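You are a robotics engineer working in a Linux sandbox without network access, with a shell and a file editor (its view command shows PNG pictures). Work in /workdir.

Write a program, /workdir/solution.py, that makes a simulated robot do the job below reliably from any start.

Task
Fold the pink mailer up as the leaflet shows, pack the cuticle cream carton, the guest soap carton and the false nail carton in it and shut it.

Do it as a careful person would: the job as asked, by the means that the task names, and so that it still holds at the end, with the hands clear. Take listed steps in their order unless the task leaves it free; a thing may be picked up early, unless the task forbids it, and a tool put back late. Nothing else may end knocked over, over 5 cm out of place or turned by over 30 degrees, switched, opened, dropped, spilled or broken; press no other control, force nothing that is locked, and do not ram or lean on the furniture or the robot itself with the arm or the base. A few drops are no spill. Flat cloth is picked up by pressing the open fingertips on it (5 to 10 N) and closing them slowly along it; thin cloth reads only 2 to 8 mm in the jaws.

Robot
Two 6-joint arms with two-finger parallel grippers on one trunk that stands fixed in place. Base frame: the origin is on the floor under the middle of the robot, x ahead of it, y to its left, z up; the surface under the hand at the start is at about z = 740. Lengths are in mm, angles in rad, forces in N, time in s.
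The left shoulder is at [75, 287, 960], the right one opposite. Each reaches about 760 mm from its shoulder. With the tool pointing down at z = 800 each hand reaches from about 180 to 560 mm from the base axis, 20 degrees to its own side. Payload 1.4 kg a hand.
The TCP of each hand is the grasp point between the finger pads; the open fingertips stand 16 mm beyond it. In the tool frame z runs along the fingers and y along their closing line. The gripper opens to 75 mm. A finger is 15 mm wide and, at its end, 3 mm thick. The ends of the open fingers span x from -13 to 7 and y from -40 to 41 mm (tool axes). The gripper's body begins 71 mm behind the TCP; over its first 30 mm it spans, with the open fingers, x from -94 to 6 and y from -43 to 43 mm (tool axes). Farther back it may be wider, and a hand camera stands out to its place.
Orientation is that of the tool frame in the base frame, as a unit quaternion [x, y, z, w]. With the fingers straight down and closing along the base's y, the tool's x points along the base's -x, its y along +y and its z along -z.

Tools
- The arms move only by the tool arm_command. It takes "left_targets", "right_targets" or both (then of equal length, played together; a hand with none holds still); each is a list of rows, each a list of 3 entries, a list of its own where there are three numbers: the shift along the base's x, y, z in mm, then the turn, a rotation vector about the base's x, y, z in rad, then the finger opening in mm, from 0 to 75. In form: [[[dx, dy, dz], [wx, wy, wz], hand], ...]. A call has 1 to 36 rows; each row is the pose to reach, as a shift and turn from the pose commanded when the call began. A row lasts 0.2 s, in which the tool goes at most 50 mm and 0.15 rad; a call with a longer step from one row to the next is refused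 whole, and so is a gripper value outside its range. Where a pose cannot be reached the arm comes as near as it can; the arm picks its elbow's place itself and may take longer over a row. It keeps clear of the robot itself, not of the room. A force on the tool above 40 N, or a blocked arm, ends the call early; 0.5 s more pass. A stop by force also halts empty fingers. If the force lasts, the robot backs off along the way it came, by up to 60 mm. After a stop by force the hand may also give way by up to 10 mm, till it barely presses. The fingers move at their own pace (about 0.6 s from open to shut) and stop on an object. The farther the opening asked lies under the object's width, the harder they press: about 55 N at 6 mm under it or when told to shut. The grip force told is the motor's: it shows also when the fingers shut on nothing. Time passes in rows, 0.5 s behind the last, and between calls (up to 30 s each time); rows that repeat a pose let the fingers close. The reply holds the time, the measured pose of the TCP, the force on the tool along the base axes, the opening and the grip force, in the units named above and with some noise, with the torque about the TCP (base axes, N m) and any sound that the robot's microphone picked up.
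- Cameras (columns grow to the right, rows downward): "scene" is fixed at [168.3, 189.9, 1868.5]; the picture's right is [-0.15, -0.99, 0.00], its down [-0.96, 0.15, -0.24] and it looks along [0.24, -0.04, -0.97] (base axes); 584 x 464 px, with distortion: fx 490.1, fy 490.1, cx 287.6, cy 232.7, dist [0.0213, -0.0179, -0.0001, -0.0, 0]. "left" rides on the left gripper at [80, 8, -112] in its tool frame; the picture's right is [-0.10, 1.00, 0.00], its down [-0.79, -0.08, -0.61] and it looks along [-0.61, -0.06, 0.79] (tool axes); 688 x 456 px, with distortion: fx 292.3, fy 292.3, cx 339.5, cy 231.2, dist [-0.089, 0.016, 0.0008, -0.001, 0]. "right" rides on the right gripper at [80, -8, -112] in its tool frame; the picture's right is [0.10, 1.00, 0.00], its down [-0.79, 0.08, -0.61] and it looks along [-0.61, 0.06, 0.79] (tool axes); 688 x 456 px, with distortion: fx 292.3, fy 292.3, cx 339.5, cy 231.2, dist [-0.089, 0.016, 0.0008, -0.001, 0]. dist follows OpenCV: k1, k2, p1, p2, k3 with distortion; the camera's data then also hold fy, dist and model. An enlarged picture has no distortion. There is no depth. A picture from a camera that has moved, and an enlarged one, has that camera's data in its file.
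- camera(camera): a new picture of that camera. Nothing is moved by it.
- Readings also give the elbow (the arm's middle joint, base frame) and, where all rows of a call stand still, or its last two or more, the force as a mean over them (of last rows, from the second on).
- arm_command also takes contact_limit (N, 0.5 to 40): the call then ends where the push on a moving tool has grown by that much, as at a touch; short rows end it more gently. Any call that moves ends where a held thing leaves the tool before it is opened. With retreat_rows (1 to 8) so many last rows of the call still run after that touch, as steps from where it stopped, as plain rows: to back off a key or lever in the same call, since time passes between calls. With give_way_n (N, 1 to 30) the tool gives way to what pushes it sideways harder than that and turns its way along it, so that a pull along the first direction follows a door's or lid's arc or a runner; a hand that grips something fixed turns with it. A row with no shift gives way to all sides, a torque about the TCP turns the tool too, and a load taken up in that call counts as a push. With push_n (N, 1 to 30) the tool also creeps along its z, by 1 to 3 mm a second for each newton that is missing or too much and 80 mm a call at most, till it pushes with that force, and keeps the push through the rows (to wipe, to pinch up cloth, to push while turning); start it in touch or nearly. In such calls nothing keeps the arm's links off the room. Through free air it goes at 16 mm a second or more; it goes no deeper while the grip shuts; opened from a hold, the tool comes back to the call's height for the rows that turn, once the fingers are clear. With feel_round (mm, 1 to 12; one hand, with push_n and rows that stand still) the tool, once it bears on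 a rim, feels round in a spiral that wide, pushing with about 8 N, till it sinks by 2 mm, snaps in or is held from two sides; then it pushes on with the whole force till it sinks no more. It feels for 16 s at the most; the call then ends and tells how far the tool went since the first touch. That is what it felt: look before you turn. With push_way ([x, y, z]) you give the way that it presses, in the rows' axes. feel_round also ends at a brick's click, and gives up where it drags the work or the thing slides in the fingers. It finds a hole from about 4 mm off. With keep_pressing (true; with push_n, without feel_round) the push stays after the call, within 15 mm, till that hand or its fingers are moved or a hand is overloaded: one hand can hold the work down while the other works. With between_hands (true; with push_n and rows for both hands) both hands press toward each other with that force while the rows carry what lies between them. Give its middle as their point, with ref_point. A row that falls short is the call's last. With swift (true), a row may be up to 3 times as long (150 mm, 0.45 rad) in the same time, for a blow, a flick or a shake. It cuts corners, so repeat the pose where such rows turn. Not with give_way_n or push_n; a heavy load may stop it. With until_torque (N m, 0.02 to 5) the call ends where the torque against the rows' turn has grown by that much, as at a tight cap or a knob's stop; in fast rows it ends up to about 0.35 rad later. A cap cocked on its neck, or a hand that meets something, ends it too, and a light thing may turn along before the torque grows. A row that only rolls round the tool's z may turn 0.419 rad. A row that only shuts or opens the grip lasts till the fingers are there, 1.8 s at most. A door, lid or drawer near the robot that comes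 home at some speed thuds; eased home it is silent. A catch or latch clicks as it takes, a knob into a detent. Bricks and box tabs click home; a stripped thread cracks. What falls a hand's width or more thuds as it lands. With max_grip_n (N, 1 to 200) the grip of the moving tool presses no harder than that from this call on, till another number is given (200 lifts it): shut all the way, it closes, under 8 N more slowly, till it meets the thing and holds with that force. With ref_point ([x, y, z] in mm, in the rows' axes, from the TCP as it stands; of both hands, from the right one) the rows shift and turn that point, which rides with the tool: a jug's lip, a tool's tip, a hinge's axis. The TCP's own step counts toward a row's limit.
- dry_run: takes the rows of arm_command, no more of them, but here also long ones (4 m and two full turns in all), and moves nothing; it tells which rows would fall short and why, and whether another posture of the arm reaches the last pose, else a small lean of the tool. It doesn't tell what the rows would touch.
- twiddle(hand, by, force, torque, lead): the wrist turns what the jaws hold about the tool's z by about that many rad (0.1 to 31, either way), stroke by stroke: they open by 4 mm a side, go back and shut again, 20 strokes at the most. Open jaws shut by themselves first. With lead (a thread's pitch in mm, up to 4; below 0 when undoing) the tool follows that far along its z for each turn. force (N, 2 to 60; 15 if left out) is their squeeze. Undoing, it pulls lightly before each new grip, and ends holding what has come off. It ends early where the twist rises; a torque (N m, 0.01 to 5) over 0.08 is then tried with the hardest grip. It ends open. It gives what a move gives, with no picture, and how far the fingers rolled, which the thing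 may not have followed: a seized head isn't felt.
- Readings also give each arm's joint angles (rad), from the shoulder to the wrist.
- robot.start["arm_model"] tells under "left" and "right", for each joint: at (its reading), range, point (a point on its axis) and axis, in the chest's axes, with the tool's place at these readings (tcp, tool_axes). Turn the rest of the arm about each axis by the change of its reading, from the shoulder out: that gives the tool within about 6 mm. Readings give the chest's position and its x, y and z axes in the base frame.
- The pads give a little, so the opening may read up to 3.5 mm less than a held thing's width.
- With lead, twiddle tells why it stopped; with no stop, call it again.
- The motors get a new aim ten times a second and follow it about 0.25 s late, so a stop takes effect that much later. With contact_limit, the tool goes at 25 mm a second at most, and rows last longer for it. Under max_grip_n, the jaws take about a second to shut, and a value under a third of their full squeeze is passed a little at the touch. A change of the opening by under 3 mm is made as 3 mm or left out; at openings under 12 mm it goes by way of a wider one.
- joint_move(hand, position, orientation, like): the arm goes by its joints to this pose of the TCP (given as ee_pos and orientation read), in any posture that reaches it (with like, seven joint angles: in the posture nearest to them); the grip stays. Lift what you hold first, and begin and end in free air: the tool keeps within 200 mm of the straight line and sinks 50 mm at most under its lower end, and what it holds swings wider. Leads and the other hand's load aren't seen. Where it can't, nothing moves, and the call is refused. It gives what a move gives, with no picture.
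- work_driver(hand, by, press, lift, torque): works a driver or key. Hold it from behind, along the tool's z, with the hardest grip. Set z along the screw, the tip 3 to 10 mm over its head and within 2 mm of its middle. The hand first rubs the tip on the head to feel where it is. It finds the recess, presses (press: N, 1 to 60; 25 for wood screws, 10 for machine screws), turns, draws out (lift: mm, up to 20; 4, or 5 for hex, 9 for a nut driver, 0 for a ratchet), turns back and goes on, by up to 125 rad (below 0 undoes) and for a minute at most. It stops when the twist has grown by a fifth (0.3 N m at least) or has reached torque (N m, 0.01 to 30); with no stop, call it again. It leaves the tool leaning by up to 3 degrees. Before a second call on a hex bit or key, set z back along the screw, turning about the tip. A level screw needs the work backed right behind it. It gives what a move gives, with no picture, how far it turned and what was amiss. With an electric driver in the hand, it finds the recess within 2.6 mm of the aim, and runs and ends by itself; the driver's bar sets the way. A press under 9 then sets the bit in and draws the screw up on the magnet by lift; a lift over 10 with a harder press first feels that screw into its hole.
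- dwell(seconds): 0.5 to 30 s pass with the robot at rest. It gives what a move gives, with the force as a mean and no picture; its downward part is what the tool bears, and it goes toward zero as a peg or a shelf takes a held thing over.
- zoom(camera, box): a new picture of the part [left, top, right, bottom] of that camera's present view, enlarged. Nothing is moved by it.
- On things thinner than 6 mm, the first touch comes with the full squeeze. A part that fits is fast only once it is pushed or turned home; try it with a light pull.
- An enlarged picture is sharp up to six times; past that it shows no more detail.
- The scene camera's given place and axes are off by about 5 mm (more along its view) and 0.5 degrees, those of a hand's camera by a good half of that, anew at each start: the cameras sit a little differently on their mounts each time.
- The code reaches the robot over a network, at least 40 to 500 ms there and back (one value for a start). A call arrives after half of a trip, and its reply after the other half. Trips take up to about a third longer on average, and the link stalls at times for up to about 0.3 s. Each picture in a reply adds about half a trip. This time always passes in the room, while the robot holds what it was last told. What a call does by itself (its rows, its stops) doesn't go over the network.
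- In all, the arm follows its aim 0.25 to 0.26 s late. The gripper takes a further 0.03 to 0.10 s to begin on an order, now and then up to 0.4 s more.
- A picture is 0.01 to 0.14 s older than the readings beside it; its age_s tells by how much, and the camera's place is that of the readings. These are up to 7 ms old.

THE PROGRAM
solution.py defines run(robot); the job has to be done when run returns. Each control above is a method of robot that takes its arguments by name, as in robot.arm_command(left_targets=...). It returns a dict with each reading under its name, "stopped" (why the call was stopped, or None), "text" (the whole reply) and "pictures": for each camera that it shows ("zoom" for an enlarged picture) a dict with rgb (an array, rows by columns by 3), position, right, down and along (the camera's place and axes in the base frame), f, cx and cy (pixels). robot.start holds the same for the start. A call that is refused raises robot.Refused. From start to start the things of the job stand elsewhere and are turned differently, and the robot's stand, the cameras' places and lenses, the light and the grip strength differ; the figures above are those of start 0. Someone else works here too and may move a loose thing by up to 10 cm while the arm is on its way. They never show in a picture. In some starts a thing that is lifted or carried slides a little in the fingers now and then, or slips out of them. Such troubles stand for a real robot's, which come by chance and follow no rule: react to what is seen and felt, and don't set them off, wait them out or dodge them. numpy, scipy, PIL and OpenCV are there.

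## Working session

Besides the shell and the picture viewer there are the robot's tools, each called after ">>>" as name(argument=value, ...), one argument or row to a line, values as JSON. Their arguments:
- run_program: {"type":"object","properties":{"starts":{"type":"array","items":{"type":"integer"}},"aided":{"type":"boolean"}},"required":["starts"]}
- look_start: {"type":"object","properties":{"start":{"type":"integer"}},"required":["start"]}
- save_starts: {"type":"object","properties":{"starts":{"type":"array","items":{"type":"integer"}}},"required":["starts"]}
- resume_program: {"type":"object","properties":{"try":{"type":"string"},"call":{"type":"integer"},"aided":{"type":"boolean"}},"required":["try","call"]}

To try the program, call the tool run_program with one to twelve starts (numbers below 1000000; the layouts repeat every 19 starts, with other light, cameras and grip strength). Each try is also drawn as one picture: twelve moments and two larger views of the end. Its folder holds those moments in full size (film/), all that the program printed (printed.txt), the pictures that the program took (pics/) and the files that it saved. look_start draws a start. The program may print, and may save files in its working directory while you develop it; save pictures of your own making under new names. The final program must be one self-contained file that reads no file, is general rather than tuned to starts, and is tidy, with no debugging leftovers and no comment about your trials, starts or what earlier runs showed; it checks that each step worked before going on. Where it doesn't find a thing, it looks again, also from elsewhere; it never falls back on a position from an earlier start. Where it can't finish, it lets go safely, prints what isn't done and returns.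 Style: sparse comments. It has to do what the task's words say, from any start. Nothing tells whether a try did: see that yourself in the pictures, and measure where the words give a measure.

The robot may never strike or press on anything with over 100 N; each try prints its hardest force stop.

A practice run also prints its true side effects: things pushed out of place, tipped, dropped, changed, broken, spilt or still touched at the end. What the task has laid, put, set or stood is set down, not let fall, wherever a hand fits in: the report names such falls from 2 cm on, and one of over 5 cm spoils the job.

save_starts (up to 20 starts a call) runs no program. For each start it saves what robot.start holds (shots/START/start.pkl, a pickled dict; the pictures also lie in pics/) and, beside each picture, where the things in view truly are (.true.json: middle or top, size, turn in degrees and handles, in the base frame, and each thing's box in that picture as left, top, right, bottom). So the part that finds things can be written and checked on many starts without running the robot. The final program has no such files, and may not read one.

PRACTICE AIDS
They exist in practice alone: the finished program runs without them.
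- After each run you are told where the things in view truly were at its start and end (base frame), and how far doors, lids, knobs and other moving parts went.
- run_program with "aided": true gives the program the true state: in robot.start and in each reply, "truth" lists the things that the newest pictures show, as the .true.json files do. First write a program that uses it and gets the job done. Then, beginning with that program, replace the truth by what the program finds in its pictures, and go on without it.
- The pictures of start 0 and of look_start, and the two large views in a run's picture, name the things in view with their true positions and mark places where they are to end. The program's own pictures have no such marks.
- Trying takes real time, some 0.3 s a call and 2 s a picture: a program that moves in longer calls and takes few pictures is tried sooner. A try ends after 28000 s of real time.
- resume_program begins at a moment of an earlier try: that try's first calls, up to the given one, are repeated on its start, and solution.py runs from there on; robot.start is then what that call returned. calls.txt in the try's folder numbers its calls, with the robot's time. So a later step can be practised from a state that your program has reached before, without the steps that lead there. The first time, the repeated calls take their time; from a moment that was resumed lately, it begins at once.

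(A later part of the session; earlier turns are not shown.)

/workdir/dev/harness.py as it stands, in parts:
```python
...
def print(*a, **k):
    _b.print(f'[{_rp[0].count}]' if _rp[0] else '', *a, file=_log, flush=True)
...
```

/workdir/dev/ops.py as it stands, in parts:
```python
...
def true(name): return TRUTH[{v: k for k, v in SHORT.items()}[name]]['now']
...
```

>>> run_program(
  starts=[1,3,8,12,14,15],
)

```text
start 1: the program ran to its end; ended at 68 s after 34 calls; force stops 0; side effects: none; picture: runs/086_start1/film.png
truly, at the start (base frame, mm): pink mailer middle [401.0, 115.0, 741.0], turned -65.0 degrees; cuticle cream carton middle [411.0, -260.0, 753.0], turned 120.0 degrees; pink mailer top [405.0, 117.0, 743.0], turned -65.0 degrees; guest soap carton middle [359.0, -290.0, 752.0], turned 120.0 degrees; false nail carton middle [305.0, -320.0, 752.0], turned 120.0 degrees; pink mailer front wall middle [326.0, 81.0, 741.0], turned to 0.0 degrees (shut 90.0, open 0.0); pink mailer right front ear middle [372.0, -17.0, 741.0], turned to -0.0 degrees (shut 90.0, open 0.0); pink mailer left front ear middle [282.0, 179.0, 741.0], turned to -0.0 degrees (shut 90.0, open 0.0); gift tray middle [359.0, -290.0, 746.0], turned 120.0 degrees; pink mailer right outer wall middle [451.0, 6.0, 741.0], turned to -0.0 degrees (shut 90.0, open 0.0); pink mailer right wall top middle [466.0, -25.0, 741.0], turned to -0.0 degrees (shut 90.0, open 0.0); pink mailer left outer wall middle [351.0, 224.0, 741.0], turned to -0.0 degrees (shut 90.0, open 0.0); pink mailer right inner wall middle [480.0, -56.0, 741.0], turned to -0.0 degrees (shut 90.0, open 0.0); pink mailer left wall top middle [336.0, 256.0, 741.0], turned to -0.0 degrees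 (shut 90.0, open 0.0); pink mailer back wall middle [477.0, 150.0, 741.0], turned to -0.0 degrees (shut 90.0, open 0.0); pink mailer right back ear middle [520.0, 52.0, 741.0], turned to 0.0 degrees (shut 90.0, open 0.0)
truly, at the end (base frame, mm): pink mailer middle [401.0, 115.0, 741.0], turned -65.0 degrees; cuticle cream carton middle [411.0, -260.0, 753.0], turned 120.0 degrees; pink mailer top [405.0, 117.0, 743.0], turned -65.0 degrees; guest soap carton middle [359.0, -290.0, 752.0], turned 120.0 degrees; false nail carton middle [305.0, -320.0, 752.0], turned 120.0 degrees; pink mailer back wall middle [477.0, 150.0, 741.0], turned to -0.0 degrees (shut 90.0, open 0.0); pink mailer right back ear middle [520.0, 52.0, 741.0], turned to 0.0 degrees (shut 90.0, open 0.0); pink mailer lid middle [550.0, 184.0, 741.0], turned to -0.0 degrees (shut 90.0, open 0.0); pink mailer right lid wing middle [592.0, 93.0, 741.0], turned to 0.0 degrees (shut 90.0, open 0.0); pink mailer right outer wall middle [451.0, 6.0, 741.0], turned to -0.0 degrees (shut 90.0, open 0.0); pink mailer left back ear middle [430.0, 247.0, 741.0], turned to 0.0 degrees (shut 90.0, open 0.0); pink mailer right wall top middle [466.0, -25.0, 741.0], turned to -0.0 degrees (shut 90.0, open 0.0); pink mailer left lid wing middle [508.0, 275.0, 741.0], turned to 0.0 degrees (shut 90.0, open 0.0); pink mailer front wall middle [326.0, 81.0, 741.0], turned to 0.0 degrees (shut 90.0, open 0.0); pink mailer left outer wall middle [351.0, 224.0, 741.0], turned to -0.0 degrees (shut 90.0, open 0.0); pink mailer tuck flap middle [621.0, 217.0, 741.0], turned to -0.0 degrees (shut 90.0, open 0.0)
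truly, parts that move: pink mailer front wall turns from 90 (shut) to 0 (open) degrees: 0 at the start, 0 to 0 on the way, 0 at the end; pink mailer right front ear turns from 90 (shut) to 0 (open) degrees: -0 at the start, -0 to -0 on the way, -0 at the end; pink mailer left front ear turns from 90 (shut) to 0 (open) degrees: -0 at the start, -0 to -0 on the way, -0 at the end; pink mailer right outer wall turns from 90 (shut) to 0 (open) degrees: -0 at the start, -0 to -0 on the way, -0 at the end; pink mailer right wall top turns from 90 (shut) to 0 (open) degrees: -0 at the start, -0 to -0 on the way, -0 at the end; pink mailer left outer wall turns from 90 (shut) to 0 (open) degrees: -0 at the start, -0 to -0 on the way, -0 at the end; pink mailer right inner wall turns from 90 (shut) to 0 (open) degrees: -0 at the start, -0 to -0 on the way, -0 at the end; pink mailer left wall top turns from 90 (shut) to 0 (open) degrees: -0 at the start, -0 to -0 on the way, -0 at the end

start 3: the program ran to its end; ended at 65 s after 34 calls; force stops 0; side effects: none; picture: runs/086_start3/film.png
truly, at the start (base frame, mm): pink mailer middle [420.0, 247.0, 741.0], turned -68.0 degrees; cuticle cream carton middle [464.0, -187.0, 753.0], turned -30.0 degrees; pink mailer top [424.0, 249.0, 743.0], turned -68.0 degrees; guest soap carton middle [494.0, -135.0, 752.0], turned -30.0 degrees; false nail carton middle [524.0, -81.0, 752.0], turned -30.0 degrees; folded purple t-shirt middle [506.0, -463.0, 769.0], turned -89.0 degrees; folded purple t-shirt middle [512.0, -458.0, 749.0], turned -91.0 degrees; pink mailer front wall middle [344.0, 216.0, 741.0], turned to 0.0 degrees (shut 90.0, open 0.0); pink mailer right front ear middle [386.0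, 117.0, 741.0], turned to -0.0 degrees (shut 90.0, open 0.0); pink mailer left front ear middle [304.0, 316.0, 741.0], turned to -0.0 degrees (shut 90.0, open 0.0); pink mailer right outer wall middle [466.0, 136.0, 741.0], turned to -0.0 degrees (shut 90.0, open 0.0); pink mailer right wall top middle [479.0, 104.0, 741.0], turned to -0.0 degrees (shut 90.0, open 0.0); pink mailer left outer wall middle [375.0, 358.0, 741.0], turned to -0.0 degrees (shut 90.0, open 0.0); pink mailer right inner wall middle [492.0, 73.0, 741.0], turned to -0.0 degrees (shut 90.0, open 0.0); pink mailer back wall middle [497.0, 279.0, 741.0], turned to -0.0 degrees (shut 90.0, open 0.0); pink mailer left wall top middle [361.0, 391.0, 741.0], turned to -0.0 degrees (shut 90.0, open 0.0)
truly, at the end (base frame, mm): pink mailer middle [420.0, 247.0, 741.0], turned -68.0 degrees; cuticle cream carton middle [464.0, -187.0, 753.0], turned -30.0 degrees; pink mailer top [424.0, 249.0, 743.0], turned -68.0 degrees; guest soap carton middle [494.0, -135.0, 752.0], turned -30.0 degrees; false nail carton middle [524.0, -81.0, 752.0], turned -30.0 degrees; pink mailer back wall middle [497.0, 279.0, 741.0], turned to -0.0 degrees (shut 90.0, open 0.0); pink mailer right back ear middle [536.0, 179.0, 741.0], turned to 0.0 degrees (shut 90.0, open 0.0); pink mailer lid middle [572.0, 310.0, 741.0], turned to -0.0 degrees (shut 90.0, open 0.0); pink mailer right outer wall middle [466.0, 136.0, 741.0], turned to -0.0 degrees (shut 90.0, open 0.0); pink mailer right lid wing middle [610.0, 217.0, 741.0], turned to 0.0 degrees (shut 90.0, open 0.0); pink mailer left back ear middle [455.0, 378.0, 741.0], turned to 0.0 degrees (shut 90.0, open 0.0); pink mailer right wall top middle [479.0, 104.0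, 741.0], turned to -0.0 degrees (shut 90.0, open 0.0); pink mailer front wall middle [344.0, 216.0, 741.0], turned to 0.0 degrees (shut 90.0, open 0.0); pink mailer left lid wing middle [534.0, 402.0, 741.0], turned to 0.0 degrees (shut 90.0, open 0.0); pink mailer left outer wall middle [375.0, 358.0, 741.0], turned to -0.0 degrees (shut 90.0, open 0.0); pink mailer right front ear middle [386.0, 117.0, 741.0], turned to -0.0 degrees (shut 90.0, open 0.0)
truly, parts that move: pink mailer front wall turns from 90 (shut) to 0 (open) degrees: 0 at the start, 0 to 0 on the way, 0 at the end; pink mailer right front ear turns from 90 (shut) to 0 (open) degrees: -0 at the start, -0 to -0 on the way, -0 at the end; pink mailer left front ear turns from 90 (shut) to 0 (open) degrees: -0 at the start, -0 to -0 on the way, -0 at the end; pink mailer right outer wall turns from 90 (shut) to 0 (open) degrees: -0 at the start, -0 to -0 on the way, -0 at the end; pink mailer right wall top turns from 90 (shut) to 0 (open) degrees: -0 at the start, -0 to -0 on the way, -0 at the end; pink mailer left outer wall turns from 90 (shut) to 0 (open) degrees: -0 at the start, -0 to -0 on the way, -0 at the end; pink mailer right inner wall turns from 90 (shut) to 0 (open) degrees: -0 at the start, -0 to -0 on the way, -0 at the end; pink mailer back wall turns from 90 (shut) to 0 (open) degrees: -0 at the start, -0 to -0 on the way, -0 at the end

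start 8: the program ran to its end; ended at 60 s after 34 calls; force stops 0; side effects: none; picture: runs/086_start8/film.png
truly, at the start (base frame, mm): pink mailer middle [336.0, 212.0, 741.0], turned -100.0 degrees; cuticle cream carton middle [249.0, -123.0, 753.0], turned -97.0 degrees; pink mailer top [340.0, 211.0, 743.0], turned -100.0 degrees; guest soap carton middle [309.0, -131.0, 752.0], turned -97.0 degrees; false nail carton middle [370.0, -139.0, 752.0], turned -97.0 degrees; gift tray middle [309.0, -131.0, 746.0], turned -97.0 degrees; pink mailer right inner wall middle [304.0, 26.0, 741.0], turned to -0.0 degrees (shut 90.0, open 0.0); pink mailer front wall middle [254.0, 226.0, 741.0], turned to 0.0 degrees (shut 90.0, open 0.0); pink mailer right wall top middle [309.0, 59.0, 741.0], turned to -0.0 degrees (shut 90.0, open 0.0); pink mailer right front ear middle [237.0, 120.0, 741.0], turned to -0.0 degrees (shut 90.0, open 0.0); pink mailer right outer wall middle [315.0, 94.0, 741.0], turned to -0.0 degrees (shut 90.0, open 0.0); pink mailer left front ear middle [274.0, 332.0, 741.0], turned to -0.0 degrees (shut 90.0, open 0.0); pink mailer back wall middle [418.0, 198.0, 741.0], turned to -0.0 degrees (shut 90.0, open 0.0); pink mailer right back ear middle [398.0, 92.0, 741.0], turned to 0.0 degrees (shut 90.0, open 0.0); pink mailer left outer wall middle [356.0, 330.0, 741.0], turned to -0.0 degrees (shut 90.0, open 0.0); pink mailer left wall top middle [362.0, 365.0, 741.0], turned to -0.0 degrees (shut 90.0, open 0.0)
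truly, at the end (base frame, mm): pink mailer middle [336.0, 212.0, 741.0], turned -100.0 degrees; cuticle cream carton middle [249.0, -123.0, 753.0], turned -97.0 degrees; pink mailer top [340.0, 211.0, 743.0], turned -100.0 degrees; guest soap carton middle [309.0, -131.0, 752.0], turned -97.0 degrees; false nail carton middle [370.0, -139.0, 752.0], turned -97.0 degrees; pink mailer back wall middle [418.0, 198.0, 741.0], turned to -0.0 degrees (shut 90.0, open 0.0); pink mailer lid middle [498.0, 184.0, 741.0], turned to -0.0 degrees (shut 90.0, open 0.0); pink mailer left back ear middle [434.0, 304.0, 741.0], turned to 0.0 degrees (shut 90.0, open 0.0); pink mailer left lid wing middle [515.0, 283.0, 741.0], turned to 0.0 degrees (shut 90.0, open 0.0); pink mailer right back ear middle [398.0, 92.0, 741.0], turned to 0.0 degrees (shut 90.0, open 0.0); pink mailer left outer wall middle [356.0, 330.0, 741.0], turned to -0.0 degrees (shut 90.0, open 0.0); pink mailer right lid wing middle [481.0, 86.0, 741.0], turned to 0.0 degrees (shut 90.0, open 0.0); pink mailer tuck flap middle [574.0, 171.0, 741.0], turned to -0.0 degrees (shut 90.0, open 0.0); pink mailer right outer wall middle [315.0, 94.0, 741.0], turned to -0.0 degrees (shut 90.0, open 0.0); pink mailer left wall top middle [362.0, 365.0, 741.0], turned to -0.0 degrees (shut 90.0, open 0.0); pink mailer front wall middle [254.0, 226.0, 741.0], turned to 0.0 degrees (shut 90.0, open 0.0)
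truly, parts that move: pink mailer right inner wall turns from 90 (shut) to 0 (open) degrees: -0 at the start, -0 to -0 on the way, -0 at the end; pink mailer front wall turns from 90 (shut) to 0 (open) degrees: 0 at the start, 0 to 0 on the way, 0 at the end; pink mailer right wall top turns from 90 (shut) to 0 (open) degrees: -0 at the start, -0 to -0 on the way, -0 at the end; pink mailer right front ear turns from 90 (shut) to 0 (open) degrees: -0 at the start, -0 to -0 on the way, -0 at the end; pink mailer right outer wall turns from 90 (shut) to 0 (open) degrees: -0 at the start, -0 to -0 on the way, -0 at the end; pink mailer left front ear turns from 90 (shut) to 0 (open) degrees: -0 at the start, -0 to -0 on the way, -0 at the end; pink mailer back wall turns from 90 (shut) to 0 (open) degrees: -0 at the start, -0 to -0 on the way, -0 at the end; pink mailer right back ear turns from 90 (shut) to 0 (open) degrees: 0 at the start, 0 to 0 on the way, 0 at the end

start 12: the program ran to its end; ended at 60 s after 34 calls; force stops 0; side effects: none; picture: runs/086_start12/film.png
truly, at the start (base frame, mm): pink mailer middle [391.0, 178.0, 741.0], turned -92.0 degrees; cuticle cream carton middle [335.0, -192.0, 753.0], turned -124.0 degrees; pink mailer top [395.0, 178.0, 743.0], turned -92.0 degrees; guest soap carton middle [385.0, -225.0, 752.0], turned -124.0 degrees; false nail carton middle [437.0, -260.0, 752.0], turned -124.0 degrees; pink mailer right front ear middle [305.0, 74.0, 741.0], turned to -0.0 degrees (shut 90.0, open 0.0); pink mailer front wall middle [308.0, 182.0, 741.0], turned to 0.0 degrees (shut 90.0, open 0.0); pink mailer right outer wall middle [386.0, 58.0, 741.0], turned to -0.0 degrees (shut 90.0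, open 0.0); pink mailer right wall top middle [384.0, 24.0, 741.0], turned to -0.0 degrees (shut 90.0, open 0.0); pink mailer right inner wall middle [383.0, -10.0, 741.0], turned to -0.0 degrees (shut 90.0, open 0.0); pink mailer left front ear middle [314.0, 289.0, 741.0], turned to -0.0 degrees (shut 90.0, open 0.0); pink mailer right back ear middle [468.0, 67.0, 741.0], turned to 0.0 degrees (shut 90.0, open 0.0); pink mailer back wall middle [474.0, 175.0, 741.0], turned to -0.0 degrees (shut 90.0, open 0.0); pink mailer left outer wall middle [396.0, 298.0, 741.0], turned to -0.0 degrees (shut 90.0, open 0.0); folded purple t-shirt middle [456.0, -562.0, 769.0], turned -89.0 degrees; folded purple t-shirt middle [462.0, -558.0, 749.0], turned -91.0 degrees
truly, at the end (base frame, mm): pink mailer middle [391.0, 178.0, 741.0], turned -92.0 degrees; cuticle cream carton middle [335.0, -192.0, 753.0], turned -124.0 degrees; guest soap carton middle [385.0, -225.0, 752.0], turned -124.0 degrees; false nail carton middle [437.0, -260.0, 752.0], turned -124.0 degrees; pink mailer back wall middle [474.0, 175.0, 741.0], turned to -0.0 degrees (shut 90.0, open 0.0); pink mailer lid middle [555.0, 171.0, 741.0], turned to -0.0 degrees (shut 90.0, open 0.0); pink mailer left back ear middle [477.0, 282.0, 741.0], turned to 0.0 degrees (shut 90.0, open 0.0); pink mailer right back ear middle [468.0, 67.0, 741.0], turned to 0.0 degrees (shut 90.0, open 0.0); pink mailer left lid wing middle [559.0, 271.0, 741.0], turned to 0.0 degrees (shut 90.0, open 0.0); pink mailer left outer wall middle [396.0, 298.0, 741.0], turned to -0.0 degrees (shut 90.0, open 0.0); pink mailer right lid wing middle [551.0, 71.0, 741.0], turned to 0.0 degrees (shut 90.0, open 0.0); pink mailer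 right outer wall middle [386.0, 58.0, 741.0], turned to -0.0 degrees (shut 90.0, open 0.0); pink mailer front wall middle [308.0, 182.0, 741.0], turned to 0.0 degrees (shut 90.0, open 0.0); pink mailer left wall top middle [397.0, 333.0, 741.0], turned to -0.0 degrees (shut 90.0, open 0.0); pink mailer tuck flap middle [633.0, 168.0, 741.0], turned to -0.0 degrees (shut 90.0, open 0.0); pink mailer right wall top middle [384.0, 24.0, 741.0], turned to -0.0 degrees (shut 90.0, open 0.0)
truly, parts that move: pink mailer right front ear turns from 90 (shut) to 0 (open) degrees: -0 at the start, -0 to -0 on the way, -0 at the end; pink mailer front wall turns from 90 (shut) to 0 (open) degrees: 0 at the start, 0 to 0 on the way, 0 at the end; pink mailer right outer wall turns from 90 (shut) to 0 (open) degrees: -0 at the start, -0 to -0 on the way, -0 at the end; pink mailer right wall top turns from 90 (shut) to 0 (open) degrees: -0 at the start, -0 to -0 on the way, -0 at the end; pink mailer right inner wall turns from 90 (shut) to 0 (open) degrees: -0 at the start, -0 to -0 on the way, -0 at the end; pink mailer left front ear turns from 90 (shut) to 0 (open) degrees: -0 at the start, -0 to -0 on the way, -0 at the end; pink mailer right back ear turns from 90 (shut) to 0 (open) degrees: 0 at the start, 0 to 0 on the way, 0 at the end; pink mailer back wall turns from 90 (shut) to 0 (open) degrees: -0 at the start, -0 to -0 on the way, -0 at the end

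start 14: the program ran to its end; ended at 75 s after 34 calls; force stops 0; side effects: none; picture: runs/086_start14/film.png
truly, at the start (base frame, mm): pink mailer middle [307.0, 283.0, 741.0], turned -99.0 degrees; cuticle cream carton middle [293.0, -170.0, 753.0], turned -46.0 degrees; pink mailer top [311.0, 282.0, 743.0], turned -99.0 degrees; guest soap carton middle [336.0, -128.0, 752.0], turned -46.0 degrees; false nail carton middle [381.0, -85.0, 752.0], turned -46.0 degrees; pink mailer back wall middle [390.0, 269.0, 741.0], turned to -0.0 degrees (shut 90.0, open 0.0); gift tray middle [336.0, -128.0, 746.0], turned -46.0 degrees; pink mailer lid middle [470.0, 256.0, 741.0], turned to -0.0 degrees (shut 90.0, open 0.0); pink mailer left back ear middle [405.0, 375.0, 741.0], turned to 0.0 degrees (shut 90.0, open 0.0); pink mailer right back ear middle [370.0, 163.0, 741.0], turned to 0.0 degrees (shut 90.0, open 0.0); pink mailer left outer wall middle [327.0, 401.0, 741.0], turned to -0.0 degrees (shut 90.0, open 0.0); pink mailer left lid wing middle [486.0, 355.0, 741.0], turned to 0.0 degrees (shut 90.0, open 0.0); pink mailer right outer wall middle [288.0, 164.0, 741.0], turned to -0.0 degrees (shut 90.0, open 0.0); pink mailer right lid wing middle [453.0, 157.0, 741.0], turned to 0.0 degrees (shut 90.0, open 0.0); pink mailer front wall middle [226.0, 296.0, 741.0], turned to 0.0 degrees (shut 90.0, open 0.0); pink mailer left wall top middle [333.0, 435.0, 741.0], turned to -0.0 degrees (shut 90.0, open 0.0)
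truly, at the end (base frame, mm): pink mailer middle [307.0, 283.0, 741.0], turned -99.0 degrees; cuticle cream carton middle [293.0, -170.0, 753.0], turned -46.0 degrees; pink mailer top [311.0, 282.0, 743.0], turned -99.0 degrees; guest soap carton middle [336.0, -128.0, 752.0], turned -46.0 degrees; false nail carton middle [381.0, -85.0, 752.0], turned -46.0 degrees; pink mailer back wall middle [390.0, 269.0, 741.0], turned to -0.0 degrees (shut 90.0, open 0.0); pink mailer lid middle [470.0, 256.0, 741.0], turned to -0.0 degrees (shut 90.0, open 0.0); pink mailer left back ear middle [405.0, 375.0, 741.0], turned to 0.0 degrees (shut 90.0, open 0.0); pink mailer right back ear middle [370.0, 163.0, 741.0], turned to 0.0 degrees (shut 90.0, open 0.0); pink mailer left outer wall middle [327.0, 401.0, 741.0], turned to -0.0 degrees (shut 90.0, open 0.0); pink mailer left lid wing middle [486.0, 355.0, 741.0], turned to 0.0 degrees (shut 90.0, open 0.0); pink mailer right outer wall middle [288.0, 164.0, 741.0], turned to -0.0 degrees (shut 90.0, open 0.0); pink mailer right lid wing middle [453.0, 157.0, 741.0], turned to 0.0 degrees (shut 90.0, open 0.0); pink mailer front wall middle [226.0, 296.0, 741.0], turned to 0.0 degrees (shut 90.0, open 0.0); pink mailer left wall top middle [333.0, 435.0, 741.0], turned to -0.0 degrees (shut 90.0, open 0.0); pink mailer tuck flap middle [546.0, 243.0, 741.0], turned to -0.0 degrees (shut 90.0, open 0.0)
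truly, parts that move: pink mailer back wall turns from 90 (shut) to 0 (open) degrees: -0 at the start, -0 to -0 on the way, -0 at the end; pink mailer lid turns from 90 (shut) to 0 (open) degrees: -0 at the start, -0 to -0 on the way, -0 at the end; pink mailer left back ear turns from 90 (shut) to 0 (open) degrees: 0 at the start, 0 to 0 on the way, 0 at the end; pink mailer right back ear turns from 90 (shut) to 0 (open) degrees: 0 at the start, 0 to 0 on the way, 0 at the end; pink mailer left outer wall turns from 90 (shut) to 0 (open) degrees: -0 at the start, -0 to -0 on the way, -0 at the end; pink mailer left lid wing turns from 90 (shut) to 0 (open) degrees: 0 at the start, 0 to 0 on the way, 0 at the end; pink mailer right outer wall turns from 90 (shut) to 0 (open) degrees: -0 at the start, -0 to -0 on the way, -0 at the end; pink mailer right lid wing turns from 90 (shut) to 0 (open) degrees: 0 at the start, 0 to 0 on the way, 0 at the end

start 15: the program ran to its end; ended at 67 s after 34 calls; force stops 0; side effects: none; picture: runs/086_start15/film.png
truly, at the start (base frame, mm): pink mailer middle [390.0, 280.0, 741.0], turned -74.0 degrees; cuticle cream carton middle [486.0, -141.0, 753.0], turned 90.0 degrees; pink mailer top [394.0, 281.0, 743.0], turned -74.0 degrees; guest soap carton middle [426.0, -141.0, 752.0], turned 90.0 degrees; false nail carton middle [364.0, -140.0, 752.0], turned 90.0 degrees; pink mailer front wall middle [311.0, 257.0, 741.0], turned to 0.0 degrees (shut 90.0, open 0.0); pink mailer back wall middle [470.0, 302.0, 741.0], turned to -0.0 degrees (shut 90.0, open 0.0); pink mailer left outer wall middle [358.0, 395.0, 741.0], turned to -0.0 degrees (shut 90.0, open 0.0); pink mailer left front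 ear middle [283.0, 361.0, 741.0], turned to -0.0 degrees (shut 90.0, open 0.0); pink mailer right outer wall middle [423.0, 164.0, 741.0], turned to -0.0 degrees (shut 90.0, open 0.0); pink mailer right front ear middle [341.0, 154.0, 741.0], turned to -0.0 degrees (shut 90.0, open 0.0); pink mailer left back ear middle [440.0, 405.0, 741.0], turned to 0.0 degrees (shut 90.0, open 0.0); pink mailer left wall top middle [348.0, 429.0, 741.0], turned to -0.0 degrees (shut 90.0, open 0.0); pink mailer right back ear middle [498.0, 198.0, 741.0], turned to 0.0 degrees (shut 90.0, open 0.0); pink mailer right wall top middle [432.0, 131.0, 741.0], turned to -0.0 degrees (shut 90.0, open 0.0); folded purple t-shirt middle [456.0, -462.0, 769.0], turned -89.0 degrees
truly, at the end (base frame, mm): pink mailer middle [390.0, 280.0, 741.0], turned -74.0 degrees; cuticle cream carton middle [486.0, -141.0, 753.0], turned 90.0 degrees; pink mailer top [394.0, 281.0, 743.0], turned -74.0 degrees; guest soap carton middle [426.0, -141.0, 752.0], turned 90.0 degrees; false nail carton middle [364.0, -140.0, 752.0], turned 90.0 degrees; pink mailer back wall middle [470.0, 302.0, 741.0], turned to -0.0 degrees (shut 90.0, open 0.0); pink mailer right back ear middle [498.0, 198.0, 741.0], turned to 0.0 degrees (shut 90.0, open 0.0); pink mailer lid middle [549.0, 324.0, 741.0], turned to -0.0 degrees (shut 90.0, open 0.0); pink mailer right lid wing middle [575.0, 228.0, 741.0], turned to 0.0 degrees (shut 90.0, open 0.0); pink mailer left back ear middle [440.0, 405.0, 741.0], turned to 0.0 degrees (shut 90.0, open 0.0); pink mailer right outer wall middle [423.0, 164.0, 741.0], turned to -0.0 degrees (shut 90.0, open 0.0); pink mailer left lid wing middle [521.0, 420.0, 741.0],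 turned to 0.0 degrees (shut 90.0, open 0.0); pink mailer left outer wall middle [358.0, 395.0, 741.0], turned to -0.0 degrees (shut 90.0, open 0.0); pink mailer right wall top middle [432.0, 131.0, 741.0], turned to -0.0 degrees (shut 90.0, open 0.0); pink mailer front wall middle [311.0, 257.0, 741.0], turned to 0.0 degrees (shut 90.0, open 0.0); pink mailer tuck flap middle [623.0, 345.0, 741.0], turned to -0.0 degrees (shut 90.0, open 0.0)
truly, parts that move: pink mailer front wall turns from 90 (shut) to 0 (open) degrees: 0 at the start, 0 to 0 on the way, 0 at the end; pink mailer back wall turns from 90 (shut) to 0 (open) degrees: -0 at the start, -0 to -0 on the way, -0 at the end; pink mailer left outer wall turns from 90 (shut) to 0 (open) degrees: -0 at the start, -0 to -0 on the way, -0 at the end; pink mailer left front ear turns from 90 (shut) to 0 (open) degrees: -0 at the start, -0 to -0 on the way, -0 at the end; pink mailer right outer wall turns from 90 (shut) to 0 (open) degrees: -0 at the start, -0 to -0 on the way, -0 at the end; pink mailer right front ear turns from 90 (shut) to 0 (open) degrees: -0 at the start, -0 to -0 on the way, -0 at the end; pink mailer left back ear turns from 90 (shut) to 0 (open) degrees: 0 at the start, 0 to 0 on the way, 0 at the end; pink mailer left wall top turns from 90 (shut) to 0 (open) degrees: -0 at the start, -0 to -0 on the way, -0 at the end
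```

```bash
cd /workdir; for d in $(ls -d runs/086*); do echo $d; cat $d/log.txt | tr '\n' ';' | sed -E 's/([0-9]+\.[0-9])[0-9]+/\1/g' | cut -c1-420; echo; done
```

```text
runs/086_start1
[0] == timing;[0] t0 18:40:36;[1] t 4.2;[2] t 5.6;[27] t 49.3 None 1.8;[28] pic 50.1;[29] pic 51.0;[30] pic 51.9;[31] scene 52.9;[32] scene 53.7;[33] scene 54.6;[34] dwell 61.3 18:41:38;

runs/086_start12
[0] == timing;[0] t0 18:40:36;[1] t 3.6;[2] t 4.6;[27] t 45.7 None 1.9;[28] pic 46.3;[29] pic 46.9;[30] pic 47.5;[31] scene 48.1;[32] scene 48.6;[33] scene 49.2;[34] dwell 56.7 18:41:33;

runs/086_start14
[0] == timing;[0] t0 18:40:57;[1] t 3.1;[2] t 4.4;[27] t 52.3 None 1.6;[28] pic 53.4;[29] pic 54.4;[30] pic 55.4;[31] scene 56.4;[32] scene 57.2;[33] scene 58.2;[34] dwell 65.5 18:42:02;

runs/086_start15
[0] == timing;[0] t0 18:40:36;[1] t 3.0;[2] t 4.1;[27] t 49.6 None 1.8;[28] pic 50.4;[29] pic 51.3;[30] pic 52.1;[31] scene 53.1;[32] scene 53.9;[33] scene 54.6;[34] dwell 61.2 18:41:38;

runs/086_start3
[0] == timing;[0] t0 18:40:36;[1] t 3.7;[2] t 4.8;[27] t 49.8 None 1.8;[28] pic 50.6;[29] pic 51.4;[30] pic 52.2;[31] scene 53.0;[32] scene 53.9;[33] scene 54.6;[34] dwell 62.2 18:41:38;

runs/086_start8
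[0] == timing;[0] t0 18:40:56;[1] t 3.6;[2] t 4.6;[27] t 44.4 None 1.7;[28] pic 45.1;[29] pic 45.7;[30] pic 46.4;[31] scene 47.1;[32] scene 47.8;[33] scene 48.4;[34] dwell 55.1 18:41:51;
```

```bash
cd /workdir && cat > tmp/col.py <<'P'
import pickle,json,numpy as np,cv2
np.set_printoptions(precision=2,suppress=True,linewidth=200)
def paper(rgb):
    rgb=np.float32(rgb); light=rgb.sum(2); bright=light>np.percentile(light,60)
    tint=rgb[bright]/light[bright,None]; red=tint[:,0]-tint[:,1]
    return np.median(rgb[bright][red<=np.percentile(red,70)],axis=0)
S={}
for n in range(19):
    st=pickle.load(open(f'shots/{n}/start.pkl','rb'))
    for cam in ('scene','right','left'):
        p=st['pictures'][cam]; rgb=np.float32(p['rgb'])/paper(p['rgb'])
        S.setdefault('paper '+cam,[]).append(paper(p['rgb']))
        for t in json.load(open(f'shots/{n}/pics/000_{cam}.true.json'))['things']:
            if 'centre' not in t or not any(k in t['name'] for k in ('carton','shirt','tray','mailer lid')): continue
            P=np.array(t['centre'])+(0,0,8*('carton' in t['name'])); R=np.array([p[k] for k in('right','down','along')]); q=R@(P-p['position'])
            K=np.array([[p['f'],0,p['cx']],[0,p.get('fy',p['f']),p['cy']],[0,0,1.]])
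            if q[2]<50: continue
            u,v=cv2.projectPoints(q[None],np.zeros(3),np.zeros(3),K,np.array(p['dist'],float))[0].ravel().astype(int)
            if not(8<u<rgb.shape[1]-8 and 8<v<rgb.shape[0]-8): continue
            a=rgb[v-7:v+8,u-7:u+8].reshape(-1,3); sat=(a.max(1)-a.min(1))/(a.max(1)+.02); a=a[sat>=np.percentile(sat,75)]
            c=np.median(a,0); h=cv2.cvtColor(c[None,None],cv2.COLOR_RGB2HSV).ravel()
            if h[1]>0.2: S.setdefault(t['name']+' '+cam[0],[]).append(np.r_[(h[0]+30)%360-30,h[1:]])
for k,v in sorted(S.items()): v=np.array(v); print(k,len(v),v.min(0),np.median(v,0),v.max(0))
ims=[cv2.imread(f) for f in ('runs/078_start0/z.png','runs/083_start0/w1.png','shots/17/pics/000_scene.png','shots/8/pics/000_scene.png')]
ims=[cv2.resize(i,(584,464)) for i in ims]
cv2.imwrite('tmp/a.png',np.vstack([np.hstack(ims[:2]),np.hstack(ims[2:])]))
print(cv2.imread('runs/078_start0/z.png').shape)
P
python3 tmp/col.py
```

```text
cuticle cream carton l 16 [29.78  0.38  0.34] [165.99   0.56   0.63] [168.13   0.6    0.78]
cuticle cream carton r 17 [156.76   0.24   0.31] [165.68   0.48   0.74] [167.41   0.56   0.9 ]
cuticle cream carton s 15 [157.09   0.33   0.39] [165.44   0.46   0.63] [167.54   0.54   0.82]
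false nail carton l 16 [25.84  0.31  0.38] [276.13   0.43   0.58] [280.07   0.6    0.83]
false nail carton r 17 [266.99   0.25   0.49] [276.44   0.35   0.65] [279.29   0.41   0.73]
false nail carton s 17 [270.7    0.23   0.35] [276.44   0.39   0.56] [280.44   0.43   0.67]
folded purple t-shirt l 2 [271.57   0.34   0.78] [271.89   0.34   0.78] [272.2    0.35   0.78]
folded purple t-shirt r 11 [-29.34   0.28   0.77] [272.64   0.38   0.86] [275.06   0.43   1.29]
folded purple t-shirt s 12 [271.46   0.31   0.66] [275.67   0.39   0.7 ] [285.36   0.4    0.78]
gift tray l 8 [24.89  0.72  0.61] [27.8   0.79  0.92] [29.59  0.82  0.98]
gift tray r 12 [21.17  0.32  0.43] [24.5   0.66  1.01] [28.18  0.76  1.12]
gift tray s 11 [23.35  0.57  0.55] [27.45  0.73  0.88] [28.57  0.76  0.95]
guest soap carton l 17 [23.57  0.23  0.43] [28.13  0.78  0.87] [29.35  0.82  1.  ]
guest soap carton r 19 [19.81  0.31  0.44] [26.35  0.7   1.02] [28.63  0.78  1.18]
guest soap carton s 18 [23.78  0.6   0.55] [27.34  0.72  0.88] [28.86  0.76  0.96]
paper left 19 [164. 164. 160.] [191. 188. 182.] [232. 221. 216.]
paper right 19 [149. 140. 135.] [177. 170. 170.] [218. 205. 200.]
paper scene 19 [162. 151. 141.] [196. 196. 192.] [242. 238. 233.]
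pink mailer lid l 3 [-15.09   0.24   0.87] [-14.59   0.25   1.09] [-12.25   0.27   1.09]
pink mailer lid r 3 [-13.03   0.24   0.92] [-12.37   0.25   1.2 ] [-11.89   0.28   1.21]
pink mailer lid s 3 [-13.47   0.26   0.81] [-12.99   0.26   1.08] [-12.31   0.27   1.08]
(462, 584, 3)
```

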